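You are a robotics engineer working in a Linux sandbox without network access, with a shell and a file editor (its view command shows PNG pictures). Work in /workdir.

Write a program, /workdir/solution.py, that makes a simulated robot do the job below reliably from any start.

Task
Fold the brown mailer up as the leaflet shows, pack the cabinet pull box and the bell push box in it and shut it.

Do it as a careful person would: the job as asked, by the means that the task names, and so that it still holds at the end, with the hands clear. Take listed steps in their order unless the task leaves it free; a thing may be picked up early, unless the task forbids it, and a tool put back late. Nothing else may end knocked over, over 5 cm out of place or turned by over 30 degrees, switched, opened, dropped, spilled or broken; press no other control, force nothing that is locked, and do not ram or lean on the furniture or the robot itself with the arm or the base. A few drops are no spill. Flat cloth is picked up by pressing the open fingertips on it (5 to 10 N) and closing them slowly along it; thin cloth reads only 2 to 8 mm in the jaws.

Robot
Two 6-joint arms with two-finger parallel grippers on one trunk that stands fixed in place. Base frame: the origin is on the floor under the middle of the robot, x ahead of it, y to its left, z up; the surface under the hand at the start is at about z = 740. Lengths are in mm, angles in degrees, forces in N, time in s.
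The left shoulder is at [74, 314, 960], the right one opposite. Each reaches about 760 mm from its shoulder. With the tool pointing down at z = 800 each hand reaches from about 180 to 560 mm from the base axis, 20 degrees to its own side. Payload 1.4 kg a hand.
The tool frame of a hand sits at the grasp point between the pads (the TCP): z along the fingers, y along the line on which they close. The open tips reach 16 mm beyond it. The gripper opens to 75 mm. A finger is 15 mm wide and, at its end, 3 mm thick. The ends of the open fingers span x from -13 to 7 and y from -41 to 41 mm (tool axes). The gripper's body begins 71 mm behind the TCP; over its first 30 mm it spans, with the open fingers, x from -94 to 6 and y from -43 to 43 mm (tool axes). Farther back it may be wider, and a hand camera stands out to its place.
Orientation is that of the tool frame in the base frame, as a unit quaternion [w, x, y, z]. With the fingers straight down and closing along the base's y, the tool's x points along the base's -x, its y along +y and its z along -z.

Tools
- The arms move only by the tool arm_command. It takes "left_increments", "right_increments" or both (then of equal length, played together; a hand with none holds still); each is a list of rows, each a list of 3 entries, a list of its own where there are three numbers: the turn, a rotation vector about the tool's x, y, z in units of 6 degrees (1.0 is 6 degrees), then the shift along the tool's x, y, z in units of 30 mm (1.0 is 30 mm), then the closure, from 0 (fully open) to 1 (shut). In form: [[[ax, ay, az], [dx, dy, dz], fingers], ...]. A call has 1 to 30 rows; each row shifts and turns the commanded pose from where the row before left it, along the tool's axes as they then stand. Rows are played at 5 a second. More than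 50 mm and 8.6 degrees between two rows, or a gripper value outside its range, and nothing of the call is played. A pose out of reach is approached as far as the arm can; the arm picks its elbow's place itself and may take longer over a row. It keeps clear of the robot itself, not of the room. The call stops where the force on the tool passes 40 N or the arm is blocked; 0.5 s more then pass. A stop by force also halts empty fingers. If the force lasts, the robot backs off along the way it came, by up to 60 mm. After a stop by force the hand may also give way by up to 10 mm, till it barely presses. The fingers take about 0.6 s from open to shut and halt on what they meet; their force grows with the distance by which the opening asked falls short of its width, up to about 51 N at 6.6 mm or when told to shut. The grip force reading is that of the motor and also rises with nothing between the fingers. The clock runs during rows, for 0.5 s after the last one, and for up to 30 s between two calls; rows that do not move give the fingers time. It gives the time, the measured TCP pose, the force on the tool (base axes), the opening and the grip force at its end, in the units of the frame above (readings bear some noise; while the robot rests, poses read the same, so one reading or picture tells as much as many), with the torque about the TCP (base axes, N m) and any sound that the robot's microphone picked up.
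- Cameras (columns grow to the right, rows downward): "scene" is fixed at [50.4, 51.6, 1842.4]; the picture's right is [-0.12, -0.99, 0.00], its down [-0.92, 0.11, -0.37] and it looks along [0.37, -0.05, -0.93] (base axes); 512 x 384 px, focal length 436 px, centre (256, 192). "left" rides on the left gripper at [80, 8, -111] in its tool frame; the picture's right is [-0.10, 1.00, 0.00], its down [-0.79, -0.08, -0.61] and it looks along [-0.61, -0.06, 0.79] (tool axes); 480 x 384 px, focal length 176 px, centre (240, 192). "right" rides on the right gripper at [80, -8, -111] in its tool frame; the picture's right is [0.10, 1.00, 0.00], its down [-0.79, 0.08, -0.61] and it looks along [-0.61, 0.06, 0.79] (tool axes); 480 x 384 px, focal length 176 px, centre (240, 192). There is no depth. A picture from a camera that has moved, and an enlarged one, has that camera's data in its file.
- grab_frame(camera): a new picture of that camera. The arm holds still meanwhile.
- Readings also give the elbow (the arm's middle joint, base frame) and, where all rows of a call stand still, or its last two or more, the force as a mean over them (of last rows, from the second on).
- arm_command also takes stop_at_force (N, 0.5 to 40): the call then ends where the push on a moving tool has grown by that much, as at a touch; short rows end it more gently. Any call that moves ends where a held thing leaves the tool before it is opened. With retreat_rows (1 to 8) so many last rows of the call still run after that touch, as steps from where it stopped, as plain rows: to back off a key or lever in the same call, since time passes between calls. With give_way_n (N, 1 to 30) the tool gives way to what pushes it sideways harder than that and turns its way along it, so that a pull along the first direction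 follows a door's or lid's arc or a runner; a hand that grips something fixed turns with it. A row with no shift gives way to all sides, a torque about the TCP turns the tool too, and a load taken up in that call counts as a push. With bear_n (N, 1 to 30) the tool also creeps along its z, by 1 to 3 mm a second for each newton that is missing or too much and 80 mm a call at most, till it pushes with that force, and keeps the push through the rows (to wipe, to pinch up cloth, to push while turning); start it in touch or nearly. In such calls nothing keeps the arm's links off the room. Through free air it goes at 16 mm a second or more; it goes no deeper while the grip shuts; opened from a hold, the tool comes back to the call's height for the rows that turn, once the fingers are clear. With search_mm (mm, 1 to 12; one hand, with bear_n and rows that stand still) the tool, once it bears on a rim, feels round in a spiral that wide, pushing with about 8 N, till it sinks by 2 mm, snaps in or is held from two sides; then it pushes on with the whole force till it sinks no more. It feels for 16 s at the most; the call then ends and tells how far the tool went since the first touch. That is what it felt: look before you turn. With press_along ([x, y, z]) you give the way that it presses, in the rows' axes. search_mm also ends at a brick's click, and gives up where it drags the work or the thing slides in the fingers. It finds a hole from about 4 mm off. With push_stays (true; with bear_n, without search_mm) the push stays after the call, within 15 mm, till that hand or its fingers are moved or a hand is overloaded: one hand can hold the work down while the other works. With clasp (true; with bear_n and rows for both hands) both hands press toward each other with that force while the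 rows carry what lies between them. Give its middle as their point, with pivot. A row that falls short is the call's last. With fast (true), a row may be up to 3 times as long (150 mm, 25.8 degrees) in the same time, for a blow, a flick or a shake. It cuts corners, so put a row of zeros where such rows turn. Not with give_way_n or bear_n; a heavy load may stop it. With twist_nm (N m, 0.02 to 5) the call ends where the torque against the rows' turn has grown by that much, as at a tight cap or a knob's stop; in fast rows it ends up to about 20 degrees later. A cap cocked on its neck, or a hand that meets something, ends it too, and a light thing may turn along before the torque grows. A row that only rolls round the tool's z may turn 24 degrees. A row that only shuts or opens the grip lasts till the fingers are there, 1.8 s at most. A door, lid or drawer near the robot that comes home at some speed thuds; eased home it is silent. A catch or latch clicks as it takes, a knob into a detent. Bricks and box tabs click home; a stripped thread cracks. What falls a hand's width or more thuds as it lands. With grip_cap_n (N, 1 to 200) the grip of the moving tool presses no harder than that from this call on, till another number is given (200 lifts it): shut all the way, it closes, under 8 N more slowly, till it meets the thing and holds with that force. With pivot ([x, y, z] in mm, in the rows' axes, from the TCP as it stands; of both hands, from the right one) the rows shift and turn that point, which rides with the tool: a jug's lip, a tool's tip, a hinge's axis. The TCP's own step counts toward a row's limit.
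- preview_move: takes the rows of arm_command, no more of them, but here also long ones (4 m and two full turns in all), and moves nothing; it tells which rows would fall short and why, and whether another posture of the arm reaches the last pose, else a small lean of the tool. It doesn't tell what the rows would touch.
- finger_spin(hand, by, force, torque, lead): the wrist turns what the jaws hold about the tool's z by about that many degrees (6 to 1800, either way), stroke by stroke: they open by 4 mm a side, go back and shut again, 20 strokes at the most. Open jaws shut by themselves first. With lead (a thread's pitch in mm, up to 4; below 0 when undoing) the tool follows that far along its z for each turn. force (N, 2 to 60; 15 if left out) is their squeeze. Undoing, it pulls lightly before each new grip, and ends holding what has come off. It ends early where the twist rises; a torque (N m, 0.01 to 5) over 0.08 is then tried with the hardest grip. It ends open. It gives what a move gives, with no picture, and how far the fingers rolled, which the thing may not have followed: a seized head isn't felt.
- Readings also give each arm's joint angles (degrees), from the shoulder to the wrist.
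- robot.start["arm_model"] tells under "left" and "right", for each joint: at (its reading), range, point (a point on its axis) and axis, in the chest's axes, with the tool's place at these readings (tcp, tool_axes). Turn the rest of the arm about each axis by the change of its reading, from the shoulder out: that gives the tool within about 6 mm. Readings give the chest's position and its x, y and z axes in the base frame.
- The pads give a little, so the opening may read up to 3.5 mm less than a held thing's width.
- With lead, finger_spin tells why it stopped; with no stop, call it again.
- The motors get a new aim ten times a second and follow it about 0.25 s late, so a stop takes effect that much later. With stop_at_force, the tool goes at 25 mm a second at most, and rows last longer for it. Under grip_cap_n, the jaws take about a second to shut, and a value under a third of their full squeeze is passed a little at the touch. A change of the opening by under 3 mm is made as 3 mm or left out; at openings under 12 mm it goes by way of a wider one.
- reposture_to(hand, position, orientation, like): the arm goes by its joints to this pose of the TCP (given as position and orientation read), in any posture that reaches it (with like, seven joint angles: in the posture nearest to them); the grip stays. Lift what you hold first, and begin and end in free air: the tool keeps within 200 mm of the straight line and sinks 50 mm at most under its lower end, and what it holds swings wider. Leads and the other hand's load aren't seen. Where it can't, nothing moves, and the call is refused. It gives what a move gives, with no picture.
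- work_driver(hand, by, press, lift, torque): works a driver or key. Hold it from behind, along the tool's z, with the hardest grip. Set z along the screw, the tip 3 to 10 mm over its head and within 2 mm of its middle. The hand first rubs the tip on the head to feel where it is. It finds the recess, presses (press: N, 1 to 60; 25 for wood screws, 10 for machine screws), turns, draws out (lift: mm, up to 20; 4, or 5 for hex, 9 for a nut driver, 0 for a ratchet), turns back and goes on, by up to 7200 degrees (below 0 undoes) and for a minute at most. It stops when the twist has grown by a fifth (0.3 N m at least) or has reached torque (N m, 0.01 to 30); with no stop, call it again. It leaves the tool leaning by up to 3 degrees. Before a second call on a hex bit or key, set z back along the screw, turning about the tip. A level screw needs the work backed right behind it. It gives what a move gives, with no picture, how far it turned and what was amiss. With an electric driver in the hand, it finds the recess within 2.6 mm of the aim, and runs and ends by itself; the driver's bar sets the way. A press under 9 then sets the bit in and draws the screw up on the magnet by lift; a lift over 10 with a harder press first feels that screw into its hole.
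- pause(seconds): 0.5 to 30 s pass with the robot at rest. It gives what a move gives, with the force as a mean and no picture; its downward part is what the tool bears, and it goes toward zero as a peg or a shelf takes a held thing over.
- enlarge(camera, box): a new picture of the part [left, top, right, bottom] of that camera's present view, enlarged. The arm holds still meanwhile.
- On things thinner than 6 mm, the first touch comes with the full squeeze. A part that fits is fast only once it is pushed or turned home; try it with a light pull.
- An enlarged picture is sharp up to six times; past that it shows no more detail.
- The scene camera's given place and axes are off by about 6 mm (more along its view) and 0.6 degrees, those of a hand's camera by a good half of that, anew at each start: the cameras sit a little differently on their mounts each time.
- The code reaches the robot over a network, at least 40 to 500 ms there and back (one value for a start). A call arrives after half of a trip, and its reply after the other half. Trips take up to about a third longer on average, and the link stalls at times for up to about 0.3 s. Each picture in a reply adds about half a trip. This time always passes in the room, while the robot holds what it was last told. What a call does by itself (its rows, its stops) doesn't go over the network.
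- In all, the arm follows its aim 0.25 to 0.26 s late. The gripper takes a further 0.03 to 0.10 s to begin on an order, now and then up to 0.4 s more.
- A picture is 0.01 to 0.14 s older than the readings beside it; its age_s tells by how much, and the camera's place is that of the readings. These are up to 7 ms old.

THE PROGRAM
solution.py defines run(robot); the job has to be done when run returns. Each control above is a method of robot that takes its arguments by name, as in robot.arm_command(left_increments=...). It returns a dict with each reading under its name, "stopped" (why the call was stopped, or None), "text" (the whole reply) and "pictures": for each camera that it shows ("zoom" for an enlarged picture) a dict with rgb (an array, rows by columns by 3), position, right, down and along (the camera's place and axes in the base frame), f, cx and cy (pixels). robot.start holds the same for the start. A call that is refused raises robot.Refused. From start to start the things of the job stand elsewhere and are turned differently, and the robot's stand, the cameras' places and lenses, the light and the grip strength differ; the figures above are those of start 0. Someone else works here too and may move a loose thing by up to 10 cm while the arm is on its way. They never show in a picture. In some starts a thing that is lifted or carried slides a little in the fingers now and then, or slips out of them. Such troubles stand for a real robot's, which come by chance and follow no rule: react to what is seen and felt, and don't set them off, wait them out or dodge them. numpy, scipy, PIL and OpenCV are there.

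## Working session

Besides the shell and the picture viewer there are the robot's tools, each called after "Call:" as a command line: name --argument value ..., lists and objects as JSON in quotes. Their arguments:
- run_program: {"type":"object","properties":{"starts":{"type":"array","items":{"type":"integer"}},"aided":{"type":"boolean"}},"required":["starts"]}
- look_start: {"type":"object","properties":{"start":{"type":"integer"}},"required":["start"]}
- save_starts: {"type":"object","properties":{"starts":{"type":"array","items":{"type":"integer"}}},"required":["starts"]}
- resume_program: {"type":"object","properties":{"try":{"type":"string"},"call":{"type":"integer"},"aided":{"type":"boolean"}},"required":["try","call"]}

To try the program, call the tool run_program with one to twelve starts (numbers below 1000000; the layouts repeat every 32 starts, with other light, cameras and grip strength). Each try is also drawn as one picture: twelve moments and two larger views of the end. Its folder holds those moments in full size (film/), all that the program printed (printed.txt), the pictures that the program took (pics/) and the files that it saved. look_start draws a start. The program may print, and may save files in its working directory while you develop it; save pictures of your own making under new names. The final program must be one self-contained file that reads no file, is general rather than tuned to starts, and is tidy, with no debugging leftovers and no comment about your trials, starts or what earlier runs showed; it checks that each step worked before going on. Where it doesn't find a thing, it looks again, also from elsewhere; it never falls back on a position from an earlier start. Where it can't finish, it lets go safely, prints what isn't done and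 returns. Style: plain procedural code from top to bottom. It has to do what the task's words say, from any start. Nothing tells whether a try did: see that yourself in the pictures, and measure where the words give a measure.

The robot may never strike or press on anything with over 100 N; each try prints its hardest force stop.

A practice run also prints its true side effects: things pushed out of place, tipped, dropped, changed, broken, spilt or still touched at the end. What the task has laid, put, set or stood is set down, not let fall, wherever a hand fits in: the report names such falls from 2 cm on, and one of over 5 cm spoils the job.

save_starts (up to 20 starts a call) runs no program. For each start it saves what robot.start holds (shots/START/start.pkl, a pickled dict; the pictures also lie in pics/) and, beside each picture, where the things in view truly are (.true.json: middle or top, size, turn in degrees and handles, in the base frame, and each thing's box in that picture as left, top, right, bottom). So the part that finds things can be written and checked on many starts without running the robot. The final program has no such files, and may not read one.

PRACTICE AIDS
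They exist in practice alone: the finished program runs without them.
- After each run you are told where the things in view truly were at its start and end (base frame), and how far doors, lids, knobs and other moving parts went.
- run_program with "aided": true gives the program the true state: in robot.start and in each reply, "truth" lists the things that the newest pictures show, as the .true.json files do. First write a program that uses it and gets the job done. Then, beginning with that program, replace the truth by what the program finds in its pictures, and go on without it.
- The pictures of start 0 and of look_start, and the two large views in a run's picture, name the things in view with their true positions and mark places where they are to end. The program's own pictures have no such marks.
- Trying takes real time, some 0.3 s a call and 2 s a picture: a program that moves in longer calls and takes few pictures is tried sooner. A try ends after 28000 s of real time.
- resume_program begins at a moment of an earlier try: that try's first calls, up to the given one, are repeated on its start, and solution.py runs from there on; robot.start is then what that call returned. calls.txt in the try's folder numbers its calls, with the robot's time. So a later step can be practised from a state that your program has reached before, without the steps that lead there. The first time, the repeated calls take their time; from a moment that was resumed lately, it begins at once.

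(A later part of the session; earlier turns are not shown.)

```bash
cd /workdir/dev; cat sight.py
```

```text
# ---------------------------------------------------------------- pictures
table_colour = {}


def camera_pose(view, offset=None, mount=None):
    """True pose of the camera that took a view, by the arm's calibration."""
    hand = view['camera']
    if hand not in HANDS:
        return view['given']
    q = view['joints'] + joint_error(hand, view['joints'], offset)
    return forward(hand, q)[0] @ view['mount'] @ twist(arms[hand]['mount'] if mount is None else mount)


def to_pixels(view, points):
    q = apply(inv(view['pose']), points)
    return q[..., :2] / np.maximum(q[..., 2:], 1e-3) * view['f'] + view['centre']


def sample(image, uv):
    uv = np.clip(uv, -9, 999).astype(np.float32)
    return cv2.remap(image, uv.reshape(len(uv), -1, 2), None, cv2.INTER_LINEAR).reshape(uv.shape[:-1] + image.shape[2:])


def tints(rgb, grey):
    """Red against blue, green against both and brightness, all measured against the table's grey."""
    r, g, b = np.moveaxis((rgb + 4) / (grey + 4), -1, 0)
    return (r - b) / (r + g + b), (g - (r + b) / 2) / (r + g + b), (r + g + b) / 3


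def make_view(camera, pic):
    """A picture with its camera's pose and, for each colour, a map: 1 that colour, -1 another, 0 hidden."""
    view = dict(camera=camera, given=given_pose(pic), f=pic['f'], centre=np.array([pic['cx'], pic['cy']]) - 0.5)
    if camera in HANDS:
        view.update(joints=read_joints(camera), mount=inv(read_pose(camera)) @ view['given'])
    view['pose'] = camera_pose(view)
    rgb = cv2.GaussianBlur(pic['rgb'].astype(np.float32), (0, 0), 0.8)
    rows, columns = rgb.shape[:2]
    eye, coarse = view['pose'][:3, 3], grid(range(2, rows, 4), range(2, columns, 4))
    rays = np.c_[(coarse[:, ::-1] - view['centre']) / view['f'], np.ones(len(coarse))] @ view['pose'][:3, :3].T
    rays /= np.linalg.norm(rays, axis=1, keepdims=True)
    balls = np.vstack([arm_balls(h, read_joints(h) + arms[h]['offset'], last[h + '_finger_gap']) for h in HANDS]) - [*eye, 0]
    far, radius = np.linalg.norm(balls[:, :3], axis=1), np.maximum(balls[:, 3] + 4, 11)
    hidden = (rays @ balls[:, :3].T > np.sqrt(np.maximum(far ** 2 - radius ** 2, 0)))[:, far > radius + 35].any(1)
    ground = eye + rays * (eye[2] - TABLE) / np.maximum(-rays[:, 2:], 1e-3)
    table = rgb[2::4, 2::4].reshape(-1, 3)[~hidden & (np.abs(ground[:, :2] - [500, 0]) < [270, 620]).all(1)]
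    grey = table_colour.get(camera, np.full(3, 120, np.float32))
    for spread in (0.08, 0.05):
        warm, green, light = tints(table, grey)
        plain = (np.abs(warm) < spread) & (np.abs(green) < spread) & (light > 0.35)
        if plain.sum() > 200:
            grey = table_colour[camera] = np.median(table[plain], 0)
    warm, green, light = tints(rgb, grey)
    ramp = lambda value, low, high: np.clip((value - low) / (high - low), 0, 1)
    clear = cv2.resize(np.float32(~hidden).reshape(-1, len(range(2, columns, 4))), (columns, rows))
    red, teal = ramp(-green, 0.04, 0.1) * ramp(warm, 0.08, 0.16), ramp(-warm, 0.06, 0.14)
    card = ramp(warm, 0.05, 0.13) * (1 - red)
    plain = (1 - np.maximum(card, np.maximum(red, teal))) * ramp(light, 0.3, 0.45)
    paper = ramp(light, 1.12, 1.3)
    filled = lambda share: cv2.morphologyEx(share, cv2.MORPH_CLOSE, np.ones((9, 9)))
    view.update(card=(card - plain) * clear, paper=plain * (2 * paper - 1) * clear,
                red=(filled(red) - (1 - filled(red)) * (card + plain * (1 - paper))) * clear,
                teal=(filled(teal) - (1 - filled(teal)) * (card + plain * (1 - paper))) * clear,
                layers=np.dstack([card, warm * light, np.log(light + 0.08), clear]))
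    return view


def take(camera, around=None):
    """A new view; a hand camera's is enlarged to what lies around the given points."""
    if around is None:
        return make_view(camera, picture(camera))
    eye = dict(pose=tool_pose(camera) @ arms[camera]['camera'], f=robot.start['pictures'][camera]['f'], centre=[240, 192])
    uv = np.clip(to_pixels(eye, around), 0, [480, 384])
    half = np.array([5, 4]) * int(np.clip((np.ptp(uv, axis=0) / [10, 8]).max() + 5, 16, 48))
    middle = np.clip((uv.min(0) + uv.max(0)) // 2, half, [480, 384] - half)
    return make_view(camera, picture(camera, [int(v) for v in (*middle - half, *middle + half)]))


# ---------------------------------------------------------------- finding things
def best_pose(views, colour, points, T, reach, turn, step, signs=1, doubt=1.0):
    """The pose near T at which most of a thing's points show its colour, and that share (-1 to 1)."""
    spin = np.degrees(step / np.hypot(*points[:, :2].T).max()) * 1.4
    while True:
        span = lambda limit, by: np.arange(-int(limit / by), int(limit / by) + 1) * by
        shifts, turns = grid(span(reach, step), span(reach, step), [0]), span(turn, spin)
        score = np.zeros((len(turns), len(shifts)))
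        for view in views:
            blur = 0.5 * step * view['f'] / np.linalg.norm(view['pose'][:3, 3] - T[:3, 3])
            image = cv2.GaussianBlur(np.maximum(view[colour], -doubt), (0, 0), max(blur, 1))
            for k, yaw in enumerate(turns):
                spots = np.float32(apply(nudged(T, 0, 0, yaw), points) + shifts[:, None])
                score[k] += (sample(image, to_pixels(view, spots)) * signs).mean(1)
        k, j = np.unravel_index(score.argmax(), score.shape)
        T = nudged(T, *shifts[j, :2], turns[k])
        if step < 1.5:
            return T, score.max() / len(views)
        reach, turn, step, spin = 1.5 * step, 1.5 * spin, step / 2.5, spin / 2.5


def visible_edges(view, poses):
    """The edge points of the mailer that a view should show, with their pixels and outward normals there."""
    eye = view['pose'][:3, 3]
    P = placed(poses, RIM_PANEL, RIM_AT)
    out = placed(poses, RIM_PANEL, RIM_AT + RIM_OUT) - P
    normal = poses[RIM_PANEL, :3, 2]
    inner = first_hit(poses, eye, P - 2.5 * out)[0]
    beyond, far = first_hit(poses, eye, P + 3.5 * out)
    flush = (np.abs((normal * poses[beyond, :3, 2]).sum(1)) > 0.85) & (np.abs(far - 1) < 0.02)
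    side = np.sign(((eye - P) * normal).sum(1) * ((P - eye) * out).sum(1))
    P = P + (side * CARD / 2 * (beyond < 0))[:, None] * normal
    uv = to_pixels(view, P)
    keep = (inner == RIM_PANEL) & ~flush & (np.abs(uv - [240, 192]) < [236, 188]).all(1)
    P, uv, out = P[keep], uv[keep], out[keep]
    along = to_pixels(view, P + np.cross(normal[keep], out)) - uv
    scale = view['f'] / apply(inv(view['pose']), P)[:, 2]
    length = np.linalg.norm(along, axis=1) + 1e-9
    across = along[:, ::-1] * [1, -1] / length[:, None]
    across *= np.sign(((to_pixels(view, P + out) - uv) * across).sum(1))[:, None]
    return dict(P=P, uv=uv, across=across, scale=scale, panel=RIM_PANEL[keep], outer=beyond[keep] < 0,
                weight=np.minimum(length / scale, 1))


def match_edges(view, poses, reach):
    """Adds how far out (mm) the picture's edge lies from each expected one, and how plain it is (0 to 1)."""
    edges = visible_edges(view, poses)
    if not len(edges['P']):
        return dict(edges, off=np.zeros(0), strength=np.zeros(0))
    pace = np.maximum(0.75, reach * edges['scale'] / 20)[:, None]
    count = int(np.ceil((reach * edges['scale'] / pace[:, 0]).max())) + 3
    steps = np.arange(-count, count + 1) * pace
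    card, warmth, light, clear = np.moveaxis(sample(view['layers'], edges['uv'][:, None] + steps[..., None] * edges['across'][:, None]), -1, 0)
    drop = lambda a, by: a[:, 3 - by:a.shape[1] - 3 - by] - a[:, 3 + by:a.shape[1] - 3 + by]
    outer = edges['outer'][:, None]
    strength = np.clip(np.where(outer, 1.3 * drop(card, 3), np.abs(drop(light, 2)) / 0.25), 0, 1) * (clear[:, 3:-3] > 0.9)
    slope = np.where(outer, np.maximum(drop(warmth, 1), 0), np.abs(drop(light, 1))) ** 2 + 1e-9
    off = steps[:, 3:-3] / edges['scale'][:, None]
    best = (strength * np.exp(-(off / reach) ** 2)).argmax(1)
    near = slope * (np.abs(np.arange(off.shape[1]) - best[:, None]) <= 3)
    edges['weight'] = edges['weight'] * (clear[:, count] > 0.9)
    return dict(edges, off=(near * off).sum(1) / near.sum(1), strength=strength[np.arange(len(best)), best])


def agreement(views, M, angles, reach=4.0):
    """For each panel, its expected edges that the views bear out less those that they don't, and all of them."""
    poses, total = panel_poses(M, angles), np.zeros((2, len(PANELS)))
    for view in views:
        e = match_edges(view, poses, reach)
        weight = e['weight'] * np.where(e['outer'], 1, 0.6)
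        met = 1.4 * e['strength'] * np.exp(-(e['off'] / reach) ** 2) - 0.4
        total += [np.bincount(e['panel'], w, len(PANELS)) for w in (weight * met, weight)]
    return total


def fit_edges(views, M, angles, spread, reaches):
    """Pulls the mailer's pose (3), its folds and each view's camera (6) onto the edges, each as loosely as its spread."""
    views, x = [dict(view, told=view['pose']) for view in views], np.zeros(len(spread))
    first = 3 + len(HINGES)
    for reach in (*reaches, None):
        now, bent = nudged(M, *x[:3]), {name: angles.get(name, 0.0) + d for name, d in zip(HINGES, x[3:])}
        for k, view in enumerate(views):
            view['pose'] = view['told'] @ twist(x[first + 6 * k:first + 6 * k + 6])
        if reach is None:
            return now, bent, views, information
        poses, slopes, offs, weights = panel_poses(now, bent), [], [], []
        for k, view in enumerate(views):
            e = match_edges(view, poses, reach)
            q = apply(inv(view['pose']), e['P'])
            n = np.c_[e['across'], -(e['across'] * q[:, :2]).sum(1) / q[:, 2]]
            N = n @ view['pose'][:3, :3].T
            lever = lambda point, axis: np.radians((np.cross(axis, e['P'] - point) * N).sum(1))
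            J = np.zeros((len(q), len(x)))
            J[:, :3] = np.c_[N[:, :2], lever(now[:3, 3], UP)]
            for j, (name, F) in enumerate(zip(HINGES, poses[1:])):
                J[:, 3 + j] = lever(apply(F, PANELS[name][1]), F[:3, :3] @ PANELS[name][2]) * CARRIES[e['panel'], j]
            J[:, first + 6 * k:first + 6 * k + 6] = -np.c_[n, np.radians(np.cross(q, n))]
            slopes.append(J), offs.append(e['off'])
            weights.append(e['weight'] * e['strength'] ** 2 * np.where(e['outer'], 1, 0.3))
        J, off, weight = np.vstack(slopes), np.concatenate(offs), np.concatenate(weights)
        step = np.zeros(len(x))
        for width in (1, 0.5, 0.3, 0.2, 0.2):
            w = weight / (1 + ((off - J @ step) / max(0.8, width * reach)) ** 2) / 2
            information = J.T @ (J * w[:, None]) + np.diag(spread ** -2.0)
            step = np.linalg.solve(information, J.T @ (w * off) - x / spread ** 2)
        x = x + step


FOLD_RANGE = {'front': (-4, 150), 'back': (-4, 150), 'lid': (-12, 100), 'flap': (-4, 120), 'ear': (-60, 176),
              'wing': (-12, 176), 'outer': (-4, 100), 'top': (-4, 120), 'inner': (-4, 120)}


def refine(views, M, angles, reaches):
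    loose = [1.5 if abs(angles[name]) < 3 else 8 for name in HINGES]
    spread = np.r_[20, 20, 10, loose, [1, 1, 1, 0.2, 0.2, 0.2] * len(views)]
    return fit_edges(views, M, angles, spread, reaches)[:3]


def fit_mailer(views, M, angles):
    """The pose and folds that suit the views best, with the edges they explain; folds that don't suit are sought anew."""
    M, angles, fitted = refine(views, M, angles, (12, 8, 5, 4))
    for _ in range(3):
        changed, (met, expected) = False, agreement(fitted, M, angles)
        for k, name in enumerate(HINGES, 1):
            if met[k] < 0.6 * expected[k] + 2:
                tried = np.arange(*FOLD_RANGE[name.split()[-1]], 3.0 if name in ('back', 'lid') else 5.0)
                scores = [agreement(fitted, M, {**angles, name: a}, 5)[0].sum() for a in (*tried, angles[name])]
                if max(scores) > scores[-1] + 4:
                    angles[name], changed = tried[np.argmax(scores)], True
                    met, expected = agreement(fitted, M, angles)
        if not changed:
            break
        M, angles, fitted = refine(views, M, angles, (8, 5, 4, 3))
    met, expected = agreement(fitted, M, angles).sum(1)
    return met, met / max(expected, 60), M, angles


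def around(M, margin=45):
    """Points that frame the mailer with room to spare."""
    points = np.vstack([surface(folds, 40), surface({name: a / 2 for name, a in folds.items() if a < 80} | {
        name: a for name, a in folds.items() if a >= 80}, 40)])
    return (apply(M, points)[:, None] + margin * np.vstack([np.eye(3), -np.eye(3)[:2]])).reshape(-1, 3)


def look_pose(hand, heading=145, height=245):
    x, y = np.clip(apply(world['M'], surface(folds).mean(0))[:2], [380, -80], [520, 200])
    return at(hand, slant(heading, 63, 0), [*-160 * rot(UP, heading)[:2, 0], height], frame=table_pose(x, y, -90))


def look(hands=HANDS):
    """Finds the mailer's pose and folds anew with the cameras of the free hands."""
    for heading, margin in ((145, 45), (160, 160), (125, 400)):
        swing({hand: look_pose(hand, heading) for hand in hands}, grip=0, rest=2)
        views = [take(hand, around(world['M'], margin)) for hand in hands]
        best = fit_mailer(views, world['M'], folds)
        if best[1] < 0.62:
            wide = margin > 200
            M = best_pose(views, 'card', surface(folds), world['M'], 300 if wide else 130, 180 if wide else 40, 24 if wide else 14)[0]
            best = max(best, fit_mailer(views, M, folds), key=lambda fit: fit[0])
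        compare(best, views)
        if best[1] > 0.5:
            world['M'] = best[2]
            folds.update(best[3])
            override()
            return views
    raise Unfinished("the mailer can't be made out")


def glance(hand):
    """Makes sure, from where the hand is, that the mailer has not been moved."""
    views = [take(hand)]
    M, angles, fitted = refine(views, world['M'], folds, (8, 5, 4))
    met, expected = agreement(fitted, M, angles).sum(1)
    dbg(met < 0.5 * expected or apart(M, world['M'])[0] > 4, 'glance', hand, round(met), round(expected), np.round(apart(M, world['M']), 1))
    if expected > 25 and (met < 0.25 * expected or apart(M, world['M'])[0] > 12):
        raise Hitch('the mailer has been moved')


CALIBRATION = ((145, 63, 0, (130, -80, 245)), (90, 40, -90, (0, -90, 220)), (90, 60, 0, (-90, 0, 110)),
               (210, 40, 0, (0, 0, 110)), (180, 20, 45, (130, -90, 220)), (120, 40, 90, (130, -30, 110)),
               (120, 80, 90, (0, 0, 220)))


def calibrate(count):
    """Finds the arms' joint offsets and their cameras' mounts from so many views of the flat blank; true if they agree."""
    views = []
    for hand in HANDS:
        for *turn, point in CALIBRATION[:count]:
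            reach_for(hand, at(hand, slant(*turn), point, frame=table_pose(420, 10, -90)), 0)
            views.append(take(hand))
    before = {hand: {part: arms[hand][part] for part in ('offset', 'mount')} for hand in HANDS}, world['M']
    if solve_calibration(views) > count / 2:
        gauge()
        return True
    for hand in HANDS:
        arms[hand].update(before[0][hand])
    world['M'] = before[1]
    return False


def solve_calibration(views):
    """Fits both arms and the blank's place to the views; gives how many of them agree, for the hand with fewer."""
    spread = np.r_[[1e-3] * (3 + len(HINGES)), 30, 30, 30, 6, 6, 6]
    for reaches in ((50, 35, 22, 14, 9, 6, 4, 3), (14, 9, 6, 4, 3), (6, 4, 3)):
        M, sightings = world['M'], []
        for view in views:
            view['pose'] = camera_pose(view)
            _, _, fitted, information = fit_edges([view], M, {}, spread, reaches)
            met, expected = agreement(fitted, M, {}).sum(1)
            if met > max(35, 0.6 * expected):
                doubt = 4 * np.linalg.inv(information[-6:, -6:]) + np.diag([0.7] * 3 + [0.15] * 3) ** 2
                sightings.append((view, inv(fitted[0]['pose']) @ M, np.linalg.inv(np.linalg.cholesky(doubt))))

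        def misses(x):
            found = [x / np.r_[([2] * 6 + [3] * 3 + [0.3] * 3) * 2, 40, 40, 10]]
            for view, blank, weight in sightings:
                own_part = x[12 * HANDS.index(view['camera']):]
                D = blank @ inv(nudged(M, *x[24:])) @ camera_pose(view, own_part[:6], own_part[6:12])
                found.append(weight @ np.r_[D[:3, 3], rotvec(D[:3, :3])])
            return np.concatenate(found)
        x = np.r_[[*(v for hand in HANDS for v in (*arms[hand]['offset'], *arms[hand]['mount']))], 0, 0, 0]
        result = least_squares(misses, x, loss='soft_l1', f_scale=2.0, max_nfev=25)
        for hand, part in zip(HANDS, (result.x[:12], result.x[12:24])):
            arms[hand].update(offset=part[:6], mount=part[6:])
        world['M'] = nudged(M, *result.x[24:])
    worst = np.sqrt((result.fun[27:].reshape(-1, 6) ** 2).mean(1))
    counts = [sum(view['camera'] == hand and bool(miss < 3) for (view, _, _), miss in zip(sightings, worst)) for hand in HANDS]
    dbg(True, 'calibration', counts, worst.round(1), [arms[h]['offset'] for h in HANDS])
    return min(counts)


def survey():
    """Wide views of the table from the scene camera and from both hands."""
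    swing({hand: rest_pose(hand) for hand in HANDS}, grip=0, rest=2)
    views = [take(camera) for camera in ('scene', *HANDS)]
    swing({hand: at(hand, slant(85, 68, 0), [270, -40, 250], frame=table_pose(420, 0, -90)) for hand in HANDS}, rest=2)
    return views + [take(hand) for hand in HANDS]


ITEMS = {'cabinet pull box': ('teal', np.array([70, 22.5, 10.5])), 'bell push box': ('red', np.array([45, 25, 10.0]))}


def fit_item(views, name, T, reach):
    """True if the views show the box within reach of T; its place is then noted."""
    colour, half = ITEMS[name]
    points = grid(np.linspace(-1, 1, 15), np.linspace(-1, 1, 7), [-0.6, 1]) * half
    T = best_pose(views, colour, points, T, reach, 90, min(20, reach / 8), doubt=0.0)[0]
    T, score = best_pose(views, colour, points, T, 12, 10, 3)
    dbg(score < 0.6, 'item', name, T[:3, 3].round(), round(score, 2), len(views))
    if score * len(views) > 0.45:
        things[name] = (T, half)
    return score * len(views) > 0.45


def find_item(name, views=None):
    for views in (views, None, None):
        if fit_item(views or survey() + look(), name, table_pose(480, 0, 0, TABLE + 10), 620):
            return
    raise Unfinished(f"the {name} can't be found")


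def find_leaflet(views):
    """Notes the leaflet's stand, found by its pale foot and face against the table before it."""
    face = [(x, -90 + 0.57 * z, z) for x, z in grid(range(-200, 201, 25), (5, 20, 120, 250))]
    foot = [(x, y, 0) for x, y in grid((-200, -180), range(-85, 86, 17))]
    before = [(x, y, 0) for x, y in grid(range(-200, 201, 25), (-105, -120))] + [(-225, y, 0) for y in range(-120, 61, 12)]
    signs = np.r_[np.ones(len(face + foot)), -2 * np.ones(len(before))]
    T, score = best_pose(views, 'paper', np.array(face + foot + before), table_pose(700, -330, -90, TABLE), 180, 35, 15, signs)
    dbg(True, 'leaflet', T[:2, 3].round(), round(yaw_of(T)), round(score, 2))
    things.update(foot=(T, np.array([210, 97, 3])), face=(T @ twist([0, -20, 133, -29.5, 0, 0]), np.array([210, 4, 153])))


def take_stock():
    """Calibrates the arms on the blank and finds all the things on the table."""
    for _ in range(3):
        views = survey()
        world['M'], score = best_pose(views, 'card', surface({}), table_pose(430, 60, 0), 320, 180, 24)
        find_leaflet(views[:1])
        if score > 0.15 and calibrate(4):
            break
    else:
        raise Unfinished("the flat mailer can't be made out")
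    views = survey()[1:]
    find_leaflet(views)
    views += look()
    for name in ITEMS:
        find_item(name, views)
```

```bash
cd /workdir/dev; cat base.py model.py arm.py
```

```text
import numpy as np
import cv2
from scipy.optimize import least_squares
from scipy.spatial.distance import cdist
from scipy.spatial.transform import Rotation

HANDS = ('left', 'right')
SIDE = {'left': -1, 'right': 1}          # sign of X in the mailer frame
OTHER = {'left': 'right', 'right': 'left'}
UP = np.array([0.0, 0.0, 1.0])
TABLE = 740.0


# ---------------------------------------------------------------- geometry
def unit(v):
    v = np.asarray(v, float)
    return v / np.linalg.norm(v)


def pose(R, p):
    T = np.eye(4)
    T[:3, :3], T[:3, 3] = R, p
    return T


def inv(T):
    return pose(T[:3, :3].T, -T[:3, :3].T @ T[:3, 3])


def rot(axis, degrees):
    x, y, z = unit(axis)
    K = np.array([[0, -z, y], [z, 0, -x], [-y, x, 0]])
    a = np.radians(degrees)
    return np.eye(3) + np.sin(a) * K + (1 - np.cos(a)) * K @ K


def rotvec(R):
    return np.degrees(Rotation.from_matrix(R).as_rotvec())


def twist(d):
    """Pose from a shift (mm) and a rotation vector (degrees)."""
    return pose(Rotation.from_rotvec(np.radians(d[3:])).as_matrix(), d[:3])


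def apply(T, points):
    return np.asarray(points, float) @ T[:3, :3].T + T[:3, 3]


def shifted(T, v):
    return pose(T[:3, :3], T[:3, 3] + v)


def axes(z, x=None, y=None):
    """Orientation with the given z, and x or y as near as can be to the one given."""
    z = unit(z)
    if x is not None:
        y = np.cross(z, x)
    x = unit(np.cross(y, z))
    return np.column_stack([x, np.cross(z, x), z])


def between(A, B, s):
    turn = Rotation.from_rotvec(np.radians(rotvec(A[:3, :3].T @ B[:3, :3])) * s).as_matrix()
    return pose(A[:3, :3] @ turn, A[:3, 3] + s * (B[:3, 3] - A[:3, 3]))


def apart(A, B):
    return np.linalg.norm(B[:3, 3] - A[:3, 3]), np.linalg.norm(rotvec(A[:3, :3].T @ B[:3, :3]))


def table_pose(x, y, yaw, z=TABLE + 1.5):
    return pose(rot(UP, yaw), [x, y, z])


def yaw_of(T):
    return np.degrees(np.arctan2(T[1, 0], T[0, 0]))


def nudged(T, x, y, yaw):
    return pose(rot(UP, yaw) @ T[:3, :3], T[:3, 3] + [x, y, 0])


def grid(*ranges):
    return np.stack(np.meshgrid(*ranges, indexing='ij'), -1).reshape(-1, len(ranges)).astype(float)

# ---------------------------------------------------------------- the mailer's shape
# Mailer frame: origin in the middle of the floor (mid thickness), X along its length,
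# Y toward the lid, Z up.  Outlines are given for the flat blank.
CARD = 3.0
HALF_X, HALF_Y, WALL = 98.2, 61.5, 66.8


def mirrored(points, sx=1, sy=1):
    return [(sx * x, sy * y) for x, y in points]


def make_panels():
    """name -> (parent, point on the hinge, hinge axis, outline); positive angles fold up."""
    ear = [(94.9, 64.2), (148, 64.6), (151.6, 68), (151.6, 110), (126.7, 123.8), (94.9, 125.8)]
    wing = [(87.1, 130.2), (100, 133.5), (113, 141), (129, 158), (144.2, 181.3), (144.2, 220.2), (87.1, 240.5)]
    corner = [(59.1 + 23 * np.cos(a), 284.8 + 23 * np.sin(a)) for a in np.radians([0, 22, 45, 68, 90])]
    notch = [(10.5 * np.cos(a), -127.7 + 10.5 * np.sin(a)) for a in np.radians([180, 135, 90, 45, 0])]
    flap = [(82.1, 247.6)] + corner
    panels = {
        'floor': (None, (0, 0), (1, 0), [(-HALF_X, -HALF_Y), (HALF_X, -HALF_Y), (HALF_X, HALF_Y), (-HALF_X, HALF_Y)]),
        'front': ('floor', (0, -HALF_Y), (-1, 0), [(-94.9, -127.7)] + notch + [(94.9, -127.7), (94.9, -HALF_Y), (-94.9, -HALF_Y)]),
        'back': ('floor', (0, HALF_Y), (1, 0), [(-94.9, HALF_Y), (94.9, HALF_Y), (94.9, 128.3), (-94.9, 128.3)]),
        'lid': ('back', (0, 128.3), (1, 0), [(-87.1, 128.3), (87.1, 128.3), (87.1, 247.6), (-87.1, 247.6)]),
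        'flap': ('lid', (0, 247.6), (1, 0), flap + mirrored(flap, -1)[::-1]),
    }
    for side, s in (('left', -1), ('right', 1)):
        for name, parent, x, outline in (
                ('front ear', 'front', 94.9, mirrored(ear, 1, -1)[::-1]),
                ('back ear', 'back', 94.9, ear),
                ('wing', 'lid', 87.1, wing),
                ('outer', 'floor', HALF_X, [(HALF_X, -62.3), (165.2, -62.3), (165.2, 62.3), (HALF_X, 62.3)]),
                ('top', side + ' outer', 165.2, [(165.2, -59), (172, -58.7), (172, 58.7), (165.2, 59)]),
                ('inner', side + ' top', 172, [(172, -58.7), (235.8, -55.5), (235.8, 55.5), (172, 58.7)])):
            panels[side + ' ' + name] = (parent, (s * x, 0), (0, -s), mirrored(outline, s)[::s])
    return {k: (p, np.array([*at, 0.0]), np.array([*ax, 0.0]), np.array(o, float)) for k, (p, at, ax, o) in panels.items()}


PANELS = make_panels()
HINGES = [k for k in PANELS if k != 'floor']


def panel_frames(angles):
    """Pose of each panel in the mailer frame; it maps flat coordinates to folded ones."""
    frames = {'floor': np.eye(4)}
    for name in HINGES:
        parent, at, axis, _ = PANELS[name]
        R = rot(axis, angles.get(name, 0.0))
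        frames[name] = frames[parent] @ pose(R, at - R @ at)
    return frames


def make_cover():
    """Panel number at each square millimetre of the flat blank, -1 beside it."""
    cover = np.full((640, 640), -1, np.int32)
    for k, panel in enumerate(PANELS.values()):
        cv2.fillPoly(cover, [np.round((panel[3] + 320) * 8).astype(np.int32)], k, shift=3)
    return cover


def make_rim(spacing=5.0):
    """Points along the edges of all panels: panel number, flat place, outward normal."""
    rim = []
    for k, (_, _, _, outline) in enumerate(PANELS.values()):
        for a, b in zip(outline, np.roll(outline, -1, 0)):
            n = int(np.linalg.norm(b - a) / spacing)
            x, y = unit(b - a)
            rim += [[k, *(a + s * (b - a)), 0, y, -x, 0] for s in (np.arange(n) + 0.5) / max(n, 1)]
    rim = np.array(rim)
    return rim[:, 0].astype(int), rim[:, 1:4], rim[:, 4:7]


def carried_by(hinge, panel):
    return panel is not None and (panel == hinge or carried_by(hinge, PANELS[panel][0]))


COVER = make_cover()
RIM_PANEL, RIM_AT, RIM_OUT = make_rim()
CARRIES = np.array([[carried_by(hinge, panel) for hinge in HINGES] for panel in PANELS])


def panel_poses(M, angles):
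    return M @ np.array(list(panel_frames(angles).values()))


def placed(poses, panel, points):
    """Flat points, each on its own panel, where the panels' poses put them."""
    return np.einsum('nij,nj->ni', poses[panel, :3, :3], points) + poses[panel, :3, 3]


def surface(angles, spacing=22):
    """Points spread over the card, in the mailer frame."""
    y, x = np.nonzero(COVER[::spacing, ::spacing] >= 0)
    flat = np.c_[x, y, 0 * x] * spacing - [320, 320, 0]
    return placed(panel_poses(np.eye(4), angles), COVER[y * spacing, x * spacing], flat)


def first_hit(poses, eye, points):
    """The panel that each ray from the eye through a point meets first (-1 for none), and how far along it."""
    R, origin = poses[:, :3, :3], poses[:, :3, 3]
    start = np.einsum('kji,kj->ki', R, eye - origin)[:, None]
    ray = (points - eye) @ R
    far = -start[..., 2] / (ray[..., 2] + 1e-9)
    x, y = (np.clip(start[..., i] + far * ray[..., i] + 320.5, 0, 639).astype(int) for i in (0, 1))
    far[(COVER[y, x] != np.arange(len(poses))[:, None]) | (far < 0)] = np.inf
    nearest = far.min(0)
    return np.where(np.isfinite(nearest), far.argmin(0), -1), nearest


# ---------------------------------------------------------------- arms
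JOINTS = [0, 1, 3, 4, 5, 6]                       # the third listed joint is a dummy
LAG = np.array([0.3, 1.0, 0.8, 0.65, 0.7, 0.6])   # degrees by which friction keeps a joint behind
STIFF = np.radians([80, 80, 80, 10, 10, 10]) * 1000   # N mm per degree
BACKLASH = np.array([0, 0, 0, 0.24, 0.17, 0.15])
TIP = np.array([1.5, 0.0, 15.0])                  # end of the shut fingers, tool frame
robot = None
last = {}                                         # newest readings
sounds = []
arms = {}


class Hitch(Exception):
    """A step went amiss; it is tried again after a new look."""


class Unfinished(Exception):
    """A step can't be done."""


def forward(hand, q):
    """Tool pose, joint axes and joint points for the joint angles q."""
    arm = arms[hand]
    T, ax, pt = np.eye(4), [], []
    for a, p, turn in zip(arm['axis'], arm['point'], q - arm['at']):
        ax.append(T[:3, :3] @ a)
        pt.append(T[:3, :3] @ p + T[:3, 3])
        R = rot(a, turn)
        T = T @ pose(R, p - R @ p)
    return T @ arm['tool'], np.array(ax), np.array(pt)


def inverse(hand, T, q, limits=True):
    """Joint angles near q for the tool pose T, and by how much (mm) they miss it."""
    q = np.array(q, float)
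    low, high = arms[hand]['range'].T
    for _ in range(40):
        P, ax, pt = forward(hand, q)
        e = np.r_[T[:3, 3] - P[:3, 3], 2.6 * rotvec(T[:3, :3] @ P[:3, :3].T)]
        if np.linalg.norm(e) < 0.02:
            break
        J = np.vstack([np.cross(ax, P[:3, 3] - pt).T, 149 * ax.T])
        step = np.degrees(np.linalg.solve(J.T @ J + 20 * np.eye(6), J.T @ e))
        q += step * min(1, 25 / np.abs(step).max())
        if limits:
            q = np.clip(q, low, high)
    return q, np.linalg.norm(e)


def read_pose(hand):
    w, x, y, z = last[hand + '_orientation']
    return pose(Rotation.from_quat([x, y, z, w]).as_matrix(), last[hand + '_position'])


def read_joints(hand):
    return inverse(hand, read_pose(hand), np.array(last[hand + '_joint angles'])[JOINTS], False)[0]


def joint_error(hand, q, offset=None):
    """True minus read joint angles: the zero offsets, and the play taken up by the hand's weight."""
    T, ax, pt = forward(hand, q)
    weight = np.cross(T[:3, :3] @ [-35, 0, -90] + T[:3, 3] - pt, [0, 0, -0.007])
    play = BACKLASH * np.tanh((weight * ax).sum(1) / 0.1)
    return (arms[hand]['offset'] if offset is None else offset) + play


def tool_pose(hand):
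    """Where the tool truly is."""
    q = read_joints(hand)
    return forward(hand, q + joint_error(hand, q))[0]


def given_pose(pic):
    R = np.column_stack([pic['right'], pic['down'], pic['along']])
    return pose(Rotation.from_matrix(R).as_matrix(), pic['position'])


def picture(camera, box=None):
    if box is None:
        return robot.grab_frame(camera=camera)['pictures'][camera]
    return robot.enlarge(camera=camera, box=box)['pictures']['zoom']


def connect(the_robot):
    global robot
    robot = the_robot
    last.update(robot.start)
    chest = np.array(last['chest position'])
    for hand in HANDS:
        m = robot.start['arm_model'][hand]
        arms[hand] = {k: np.array(m[k], float)[JOINTS] for k in ('axis', 'point', 'at', 'range')}
        arm = arms[hand]
        arm['axis'] /= np.linalg.norm(arm['axis'], axis=1, keepdims=True)
        arm['point'] += chest
        arm['tool'] = pose(Rotation.from_matrix(np.array(m['tool_axes']).T).as_matrix(), m['tcp'] + chest)
        arm.update(offset=np.zeros(6), mount=np.zeros(6), grip=0.0, trim=np.zeros(6), way=np.zeros(6),
                   lean=np.zeros(6), push=np.zeros(3), tip=TIP, load=np.zeros((0, 4)))
        arm.update(sent=read_pose(hand), q=read_joints(hand), camera=inv(read_pose(hand)) @ given_pose(last['pictures'][hand]))


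def aim(hand):
    """The true pose that the hand was last sent to."""
    q = arms[hand]['q']
    return forward(hand, q + joint_error(hand, q))[0]


def row_to(hand, q):
    """Command that takes the hand to the read joint angles q, leading each joint by its friction."""
    arm = arms[hand]
    T, ax, pt = forward(hand, q)
    lean = np.cross(ax, apply(T, arm['tip']) - pt) @ arm['push'] / STIFF
    arm['way'] = np.clip(arm['way'] + (q + lean - arm['q'] - arm['lean']) / 0.25, -1, 1)
    arm.update(q=q, lean=lean)
    return forward(hand, q + lean + LAG * arm['way'] + arm['trim'])[0], float(np.clip(arm['grip'], 0, 1))


def send(commands, again=True, **options):
    """Plays (pose, closure) commands as rows; raises Hitch where a hand meets something or loses its load."""
    rows = {hand: [] for hand in commands}
    for step in zip(*commands.values()):
        gaps = np.array([apart(arms[hand]['sent'], T) for hand, (T, _) in zip(commands, step)]).max(0)
        n = 1 + int(max(gaps[0] / 48, gaps[1] / 8.3))
        for hand, (T, grip) in zip(commands, step):
            for left in range(n, 0, -1):
                D = inv(arms[hand]['sent']) @ between(arms[hand]['sent'], T, 1 / left)
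                arms[hand]['sent'] = arms[hand]['sent'] @ D
                rows[hand].append([(rotvec(D[:3, :3]) / 6).tolist(), (D[:3, 3] / 30).tolist(), grip])
            arms[hand]['sent'] = T
    for i in range(0, len(next(iter(rows.values()))), 30):
        reply = robot.arm_command(**{h + '_increments': r[i:i + 30] for h, r in rows.items()}, **options)
        last.update(reply)
        sounds.append(reply.get('heard') or '')
        remarks(reply)
        if reply['stopped']:
            if again and 'left the tool' in reply['stopped'] and not any(len(arms[h]['load']) for h in HANDS):
                for hand in HANDS:
                    stay(hand)
                return send({h: [row_to(h, arms[h]['q'])] * 3 for h in HANDS}, False, **options)
            for hand in HANDS:
                relax(hand)
            raise Hitch(reply['stopped'])
        if 'out of reach' in reply['text']:
            for hand in rows:
                relax(hand)
            return


def stay(hand):
    """Makes the place where the hand is its commanded one."""
    arms[hand]['sent'] = read_pose(hand)
    try:
        last.update(robot.reposture_to(hand=hand, position=last[hand + '_position'], orientation=last[hand + '_orientation']))
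    except robot.Refused as why:
        print('The', hand, 'hand keeps its command:', why)


def relax(hand):
    arms[hand].update(q=read_joints(hand), trim=np.zeros(6), way=np.zeros(6), lean=np.zeros(6), push=np.zeros(3))
    stay(hand)


def move(paths, step=30.0, turn=6.0, grip=None, rest=0, push=None, gap=None, **options):
    """Takes hands along true poses (hand -> pose or list of poses), in rows of at most step mm."""
    paths = {h: [p] if isinstance(p, np.ndarray) else list(p) for h, p in paths.items()}
    rows = {h: [] for h in paths}
    now = {h: aim(h) for h in paths}
    if grip is not None:
        for h in paths:
            arms[h]['grip'] = grip
    for goals in zip(*paths.values()):
        gaps = np.array([apart(now[h], T) for h, T in zip(paths, goals)]).max(0)
        more = {h: (push or {}).get(h, arms[h]['push']) - arms[h]['push'] for h in paths}
        n = max(1, int(np.ceil(max(gaps[0] / step, gaps[1] / turn, max(map(np.linalg.norm, more.values())) / 3))))
        for h, T in zip(paths, goals):
            for k in range(1, n + 1):
                if gap is not None:
                    arms[h]['grip'] += (1 - gap / 75 - arms[h]['grip']) / (n + 1 - k)
                arms[h]['push'] = arms[h]['push'] + more[h] / n
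                error = joint_error(h, arms[h]['q'])
                q, miss = inverse(h, between(now[h], T, k / n), arms[h]['q'] + error)
                dbg(miss > 2 and k == n, '!! out of reach', h, T[:3, 3].round(), round(miss), q.round())
                rows[h].append(row_to(h, q - joint_error(h, q - error)))
            now[h] = T
    for h in paths:
        rows[h] += [row_to(h, arms[h]['q']) for _ in range(rest)]
    send(rows, **options)


def settle(*hands, within=1.0, tries=4, most=1.5):
    """Trims the command till the hands have truly got to where they were sent."""
    for _ in range(tries):
        rows = {}
        for hand in hands:
            arm = arms[hand]
            if apart(aim(hand), tool_pose(hand))[0] > within:
                miss = arm['q'] - read_joints(hand)
                off = np.abs(miss) > 0.12
                back = off & (np.sign(miss) * arm['way'] < 0.9)
                arm['way'] = np.where(off, np.sign(miss), arm['way'])
                arm['trim'] = np.clip(arm['trim'] + np.where(off & ~back, miss, 0), -most, most)
                rows[hand] = [row_to(hand, arm['q']) for _ in range(2)]
        if not rows:
            break
        send(rows)


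def posture(hand, T):
    """Joint angles for the tool pose T from the arm's nominal measures, and the degrees left to the nearest limit."""
    s = SIDE[hand]
    wrist = T[:3, :3] @ [-44.3, 0, -166] + T[:3, 3] - [60, -300 * s, 960]
    yaw = np.degrees(np.arctan2(wrist[1], wrist[0]))
    R = rot(UP, -yaw) @ T[:3, :3]
    pitch = np.degrees(np.arctan2(R[0, 2], R[2, 2]))
    pitch += 360 * (pitch < -60)
    out = np.hypot(*wrist[:2]) - 20 - 74 * np.sin(np.radians(pitch))
    up = wrist[2] - 74 * np.cos(np.radians(pitch))
    span = np.hypot(out, up)
    bend = np.arccos(np.clip((span ** 2 - 264 ** 2 - 252.3 ** 2) / (2 * 264 * 252.3), -1, 1))
    shoulder = np.degrees(np.arctan2(out, up) - np.arctan2(252.3 * np.sin(bend), 264 + 252.3 * np.cos(bend)))
    elbow = np.degrees(bend) + 13.76
    q = np.array([s * yaw, shoulder, elbow, pitch - shoulder - elbow,
                  90 - s * np.degrees(np.arcsin(R[1, 2])), s * np.degrees(np.arctan2(R[1, 0], R[1, 1]))])
    low, high = arms[hand]['range'].T
    return q, min((q - low).min(), (high - q).min(), (512 - span) / 2)
```

```bash
cd /workdir/dev; cat clear.py dbg.py e25.py ../b.sh ../d.sh; ls ..
```

```text
# ---------------------------------------------------------------- keeping clear
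folds = dict.fromkeys(HINGES, 0.0)                # degrees, as last seen or as a step should have left them
things = {}                                       # name -> (pose, half size)
world = {'M': table_pose(420, 60, -90)}           # the mailer's pose, and the places chosen for it
PLATE = (pose(np.eye(3), [32, 0, 886]), np.array([133, 425, 7]))


def finger_points():
    points = []
    for z in (15, 5, -12, -30, -48, -66):
        wide = np.interp(-z, [-15, 35, 52], [-4, -50, -94])
        thick = np.interp(-z, [-15, 12, 55], [2.5, 6.5, 22])
        points += [(x, y, z) for x in np.linspace(wide, 7, 2 + int((7 - wide) / 25)) for y in (0, thick)]
    return np.array(points)


FINGER = finger_points()
BODY = np.array([(x, y, -81, 12) for x in np.linspace(-82, -6, 5) for y in np.linspace(-31, 31, 4)]
                + [(-44, 0, z, 30) for z in (-112, -135)] + [(-44, 0, -166, 34)]
                + [(x, 0, -118, 14) for x in (-5, 15, 35, 55)] + [(86, y, -118, 21) for y in (-8, 8)], float)


def arm_balls(hand, q, gap):
    """Balls (x, y, z, radius) that stand for the arm at the true joint angles q."""
    T, _, pt = forward(hand, q)
    fingers = np.vstack([(FINGER + [0, gap / 2, 0]) * [1, s, 1] for s in (1, -1)])
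    balls = np.vstack([np.c_[fingers, np.zeros(len(fingers))], BODY, arms[hand]['load']])
    balls = [np.c_[apply(T, balls[:, :3]), balls[:, 3]]]
    wrist = apply(T, [-44.3, 0, -166])
    for a, b, radius in ((pt[1], pt[2], 40), (pt[2], pt[3], 38), (pt[3], wrist, 33), (wrist, wrist + 68 * unit(pt[4] - wrist), 35)):
        line = np.linspace(a, b, 2 + int(np.linalg.norm(b - a) / 30))
        balls.append(np.c_[line, np.full(len(line), radius)])
    return np.vstack(balls)


def gap_to_block(balls, T, half):
    return np.linalg.norm(np.maximum(np.abs(apply(inv(T), balls[:, :3])) - half, 0), axis=1) - balls[:, 3]


def blocks():
    """All that stands on the table, as blocks."""
    found = list(things.values())
    for name, F in panel_frames(folds).items():
        low, high = PANELS[name][3].min(0), PANELS[name][3].max(0)
        found.append((world['M'] @ F @ twist([*(low + high) / 2, 0, 0, 0, 0]), np.r_[(high - low) / 2, CARD / 2]))
    return found


def clearance(hand, joints):
    """Least distance of the arm from the things, the table, the robot's plate and the other arm, for each posture."""
    gap, other = 75 * (1 - arms[hand]['grip']), OTHER[hand]
    balls = np.array([arm_balls(hand, q + arms[hand]['offset'], gap) for q in joints])
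    flat = balls.reshape(-1, 4)
    others = arm_balls(other, arms[other]['q'] + arms[other]['offset'], 75 * (1 - arms[other]['grip']))
    on_base = np.hypot(flat[:, 0] - 70, np.abs(flat[:, 1]) - 300) < 110
    gaps = [gap_to_block(flat, *block) for block in blocks()]
    gaps += [flat[:, 2] - flat[:, 3] - TABLE, gap_to_block(flat, *PLATE) + 999 * on_base,
             (cdist(flat[:, :3], others[:, :3]) - others[:, 3]).min(1) - flat[:, 3]]
    return np.min(gaps, 0).reshape(len(joints), -1).min(1)


def rest_pose(hand):
    return pose(axes([0, 0, -1], x=[-1, 0, 0]), [270, -SIDE[hand] * 380, 950])


def joints_for(hand, T):
    q = inverse(hand, T, posture(hand, T)[0])[0]
    return q - joint_error(hand, q)


def joint_steps(hand, stops):
    """Joint angles along straight legs between the stops, a row's length apart."""
    steps = []
    for a, b in zip(stops, stops[1:]):
        poses = [forward(hand, a + s * (b - a))[0] for s in np.linspace(0, 1, 7)]
        gaps = np.array([apart(A, B) for A, B in zip(poses, poses[1:])]).max(0) * 6
        n = int(np.ceil(max(gaps[0] / 32, gaps[1] / 5.5, 1e-3)))
        steps += [a + k / n * (b - a) for k in range(1, n + 1)]
    return steps


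def route(hand, end):
    """The shortest of a few ways to the joint angles that keeps clear, else the one that keeps clearest."""
    start = arms[hand]['q']
    if np.abs(end - start).max() < 1:
        return [end]

    def detours(q):
        T = forward(hand, q)[0]
        inward = unit([60 - T[0, 3], -300 * SIDE[hand] - T[1, 3], 0])
        outward = np.array([0, -SIDE[hand], 0])
        shifts = (70 * UP, -70 * T[:3, 2], 110 * inward + 40 * UP, 110 * outward + 30 * UP)
        return [[]] + [[inverse(hand, shifted(T, v), q)[0]] for v in shifts if posture(hand, shifted(T, v))[1] > 3]
    ways = [[start] + a + home + b + [end] for a in detours(start) for b in detours(end)
            for home in ([], [joints_for(hand, rest_pose(hand))])]
    ways.sort(key=lambda way: np.linalg.norm(np.diff(way, axis=0), axis=1).sum() + 10 * len(way))
    first, final = clearance(hand, [start, end])
    best = (-np.inf, None)
    for way in ways:
        steps = joint_steps(hand, way)
        k = np.arange(len(steps))
        need = np.minimum(25, np.minimum(first + 4 * k, final + 4 * k[::-1]) - 3)
        spare = (clearance(hand, steps) - need).min()
        best = max(best, (spare, steps), key=lambda b: b[0])
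        if spare > 0:
            break
    dbg(best[0] < -2, '!! route', hand, round(best[0]), round(first), round(final))
    return best[1]


def swing(goals, grip=None, rest=0):
    """Takes hands to true poses in free air, by their joints."""
    for hand in goals if grip is not None else ():
        arms[hand]['grip'] = grip
    ways = {hand: route(hand, joints_for(hand, T)) for hand, T in goals.items()}
    n = max(map(len, ways.values())) + rest
    send({hand: [row_to(hand, q) for q in way + way[-1:] * (n - len(way))] for hand, way in ways.items()})


def reach_for(hand, T, grip, rest=2):
    """Takes one hand to a pose, after the other has made way if it is idle."""
    other = OTHER[hand]
    if arms[other]['grip'] == 0 and apart(aim(other), rest_pose(other))[0] > 30:
        swing({other: rest_pose(other)})
    arms[hand]['tip'] = TIP
    swing({hand: T}, grip=grip, rest=rest)


# ---------------------------------------------------------------- poses about the mailer
FLIP_X, FLIP_Y = np.diag([-1.0, 1, 1, 1]), np.diag([1.0, -1, 1, 1])


def slant(heading, dip, roll=90):
    """Tool pointing toward heading (degrees from X) and down by dip; roll turns the camera up from below."""
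    z = rot(UP, heading) @ rot([0, 1, 0], dip) @ [1, 0, 0]
    below = rot(UP, heading) @ rot([0, 1, 0], dip) @ [0, 0, -1]
    return axes(z, x=rot(z, roll) @ below)


def at(hand, R, point, tip=TIP, frame=None):
    """Pose with the tip at a point of the mailer frame; given for the right hand, mirrored for the left."""
    T = pose(R, np.asarray(point, float) - R @ tip)
    return (world['M'] if frame is None else frame) @ (T if hand == 'right' else FLIP_X @ T @ FLIP_Y)


def own(hand, v):
    """A vector of the right hand's version of the mailer frame, in the base frame."""
    return world['M'][:3, :3] @ (np.asarray(v, float) * [SIDE[hand], 1, 1])


# ---------------------------------------------------------------- development aids
import pickle, time
np.set_printoptions(precision=1, suppress=True, linewidth=200)
LOG = []
USE_TRUTH = False
QUIET = True
TRACE = open('trace.txt', 'w') if 'NO_TRACE' not in globals() else None
KEY = {'wall top': 'top', 'outer wall': 'outer', 'inner wall': 'inner', 'lid wing': 'wing', 'front wall': 'front', 'back wall': 'back', 'tuck flap': 'flap'}
def say(*a):
    print(*a, file=TRACE, flush=True)
def dbg(cond, *a):
    if cond: say('  ', *a)
def short(n):
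    n = n.replace('brown mailer ', '')
    for a, b in KEY.items(): n = n.replace(a, b)
    return n
def true_angles(tr=None):
    return {short(t['name']): t['now'] for t in (tr or last.get('truth') or []) if 'now' in t}
def true_mailer(tr=None):
    m = [t for t in (tr or last.get('truth') or []) if t['name'] == 'brown mailer']
    return '%d,%d,%d,%d,%d' % (*m[0]['centre'], m[0]['yaw'], m[0]['tilt']) if m else ''
ab = lambda k: ''.join(w[0] for w in k.split()).upper() if ' ' in k else k
def astr(A, skip=True):
    return ' '.join(f'{ab(k)}={v:.0f}' for k, v in sorted(A.items()) if abs(v) > 2.5 and not (skip and abs(v - 90) < 3.5))
def tstr():
    return str(true_mailer()) + ' ' + astr(true_angles(), False)
SEEN = {}
def picture(camera, box=None):
    r = robot.enlarge(camera=camera, box=box) if box is not None else robot.grab_frame(camera=camera)
    p = r['pictures']['zoom' if box is not None else camera]
    if 'truth' in r:
        last['truth'] = r['truth']
        if SEEN.get('t') != last['t']: SEEN.clear()
        SEEN.update({t['name']: t for t in r['truth']}, t=last['t'])
    LOG.append(dict(cam=camera, box=box, pic=dict(p, rgb=None), png=cv2.imencode('.jpg', p['rgb'][..., ::-1], [1, 97, cv2.IMWRITE_JPEG_SAMPLING_FACTOR, 0x111111])[1], n=robot.n, folds=dict(folds), world=dict(world), things=dict(things),
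                    state={k: v for k, v in last.items() if k not in ('pictures', 'text', 'arm_model')}, cal={h: (a['offset'], a['mount']) for h, a in arms.items()}))
    return p
def seen():
    return [t for k, t in SEEN.items() if k != 't']
def compare(best, views):
    _, share, M, A = best
    out = f'look #{len(LOG) - len(views)} {share:.2f} {M[0, 3]:.0f},{M[1, 3]:.0f},{yaw_of(M):.0f} {astr(A, False)}'
    if 'brown mailer' in SEEN:
        if world.get('gauge') is None: world['gauge'] = M @ inv(true_M(seen()))
        T = world['gauge'] @ true_M(seen()); TA = true_angles(seen()); d = apart(T, M)
        bad = [f'{ab(k)}:{v:.0f}' for k, v in TA.items() if abs(v - A[k]) > (4 if k.split()[-1] not in ('top', 'inner') else 12)]
        if d[0] > 4 or d[1] > 1.5 or bad: out += f'  ## TRUE {true_mailer(seen())} d={d[0]:.0f} ' + ' '.join(bad)
    say(out)
def gauge():
    world['gauge'] = None
def override():
    if USE_TRUTH and 'brown mailer' in SEEN:
        if apart(world['gauge'] @ true_M(seen()), world['M'])[0] > 8: world['M'] = world['gauge'] @ true_M(seen())
        folds.update({k: v for k, v in true_angles(seen()).items() if abs(v - folds[k]) > 6})
def save():
    pickle.dump(dict(log=LOG, start=START), open('log.pkl', 'wb'))
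def show(h, tag='', tip=(1.5, 0, 15)):
    T = tool_pose(h); A = aim(h); Mi = inv(world['M'])
    want = apply(Mi @ A, tip); tip = apply(Mi @ T, tip); f = lambda v: ','.join(f'{x:.0f}' for x in v)
    say(f"    . {tag} {h[0]} tip={f(tip)} err={f(tip - want)} F={f(last[h + '_ft_force'])} g={last[h + '_finger_gap']:.0f} {true_mailer()} {astr(true_angles())}")
FLATC = {'front': (0, -94.7), 'back': (0, 95.2), 'lid': (0, 188.2), 'flap': (0, 278)}
for _s, _k in (('left', -1), ('right', 1)):
    FLATC.update({_s + ' ' + n: (_k * x, y) for n, x, y in (('front ear', 122.5, -93.7), ('back ear', 122.5, 93.7), ('outer', 132, 0), ('top', 168.9, 0), ('inner', 205.1, 0), ('wing', 112, 189))})
def true_M(tr):
    F = panel_frames({**folds, **true_angles(tr)}); known = true_angles(tr)
    m = [t for t in tr if t['name'] == 'brown mailer'][0]
    A = [[0, 0, 0]]; B = [m['centre']]
    for t in tr:
        n = short(t['name'])
        if n in FLATC and PANELS[n][0] in ('floor', *known):
            A.append(apply(F[n], [*FLATC[n], 0])); B.append(t['centre'])
    A = np.array(A, float); B = np.array(B, float)
    f = lambda x: np.r_[(apply(table_pose(*x), A) - B)[:, :2].ravel(), (x[2] - m['yaw']) * 1.0]
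    return table_pose(*least_squares(f, [*m['centre'][:2], m['yaw']], loss='soft_l1').x)
def remarks(reply):
    for line in reply['text'].split('\n'):
        if not line.startswith(('t:', 'left_', 'right_', 'chest', 'head pan', 'truth', 'stops so far')) and 'joints allow' not in line and line.strip():
            say('  >>', line[:200])
def where():
    for t in seen():
        if t['name'] in ITEMS:
            t = dict(t, centre=apply(world['gauge'] if world.get('gauge') is not None else np.eye(4), t['centre']).round()); P = things.get(t['name'], [np.eye(4)])[0]
            say('   ', t['name'][:4], 'true', t['centre'], t['yaw'], t.get('tilt'), 'in box', apply(inv(world['M']), t['centre']).round(), 'err', (P[:3, 3] - t['centre']).round(), round((yaw_of(P) - t['yaw'] + 90) % 180 - 90))

RESUME = None
class Counter:
    """Counts the calls, so that a checkpoint knows its call number."""
    def __init__(s, r, n=0): s.r = r; s.n = n; s.start = r.start; s.Refused = getattr(r, 'Refused', Exception); s.dry = hasattr(r, 'T') and isinstance(r.T, dict)
    def __getattr__(s, k):
        def f(*a, **kw):
            s.n += 1
            return getattr(s.r, k)(*a, **kw)
        return f
STOP = ()
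def mark(name):
    if name.startswith(STOP): raise Unfinished('stop at ' + name)
    pickle.dump(dict(n=robot.n, arms=arms, last={k: v for k, v in last.items() if k != 'pictures'}, world=world, folds=folds, things=things, colour=table_colour, start=START, name=name), open(f'mark_{robot.n}.pkl', 'wb'))
    say(f'[{name} @{robot.n} t={last["t"]:.0f} cpu={time.process_time():.0f}]')
def begin(r):
    global robot, START
    if RESUME is None:
        START = dict(r.start, pictures={k: dict(p, rgb=None) for k, p in r.start['pictures'].items()})
        connect(Counter(r)); return None
    import base64
    S = min((pickle.loads(base64.b64decode(x)) for x in RESUME), key=lambda S: abs(S['last']['t'] - r.start['t']) + sum(np.abs(np.array(S['last'][h + '_position']) - r.start[h + '_position']).sum() for h in HANDS)); robot = Counter(r, S['n']); START = robot.start = S['start']
    arms.update(S['arms']); last.update(S['last']); world.update(S['world']); folds.update(S['folds']); things.update(S['things']); table_colour.update(S['colour'])
    if robot.dry: r.resume(S)
    return S
def run(r):
    begin(r)
    try:
        do_job(); say('DONE'); print('DONE')
    except Unfinished as why:
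        say('UNFINISHED', why); print('UNFINISHED', why)
    finally:
        save()
USE_TRUTH = True
#!/bin/bash
# b.sh "stop prefixes, comma separated" [run:call ...]
cd /workdir/dev; cat base.py model.py arm.py clear.py sight.py job.py dbg.py e25.py > ../solution.py
python3 - "$@" >> ../solution.py <<'P'
import sys,base64,glob
a=sys.argv[1:]
if a and a[0]: print('STOP =',tuple(a[0].split(',')))
if a[1:]: print('RESUME =',[base64.b64encode(open(sorted(glob.glob('/workdir/runs/'+x.split(':')[0]+'*'))[-1]+'/mark_'+x.split(':')[1]+'.pkl','rb').read()).decode() for x in a[1:]])
P
python3 -m py_compile ../solution.py
#!/bin/bash
f(){ python3 dry.py $1 -v 2>&1 | grep -v "'ease'\|^\[ [a-fl-z]\|shut_lid'\] {'[lr]:\(lid\|flap\)\|clamp_wing.*wing': -\?[012]}\|^DONE\|right front ear': 0}" > /tmp/d$1.txt; }
export -f f; echo $@ | tr ' ' '\n' | xargs -P2 -I{} bash -c 'f {}'
for s in $@; do echo "== $s"; cat /tmp/d$s.txt; done
__pycache__
b.sh
d.sh
dev
dev_old_ctx
dry.py
film.py
p.sh
pics
q.sh
rect.py
runs
sheet.py
shots
solution.py
start0
t.py
t2.py
tab.py
```

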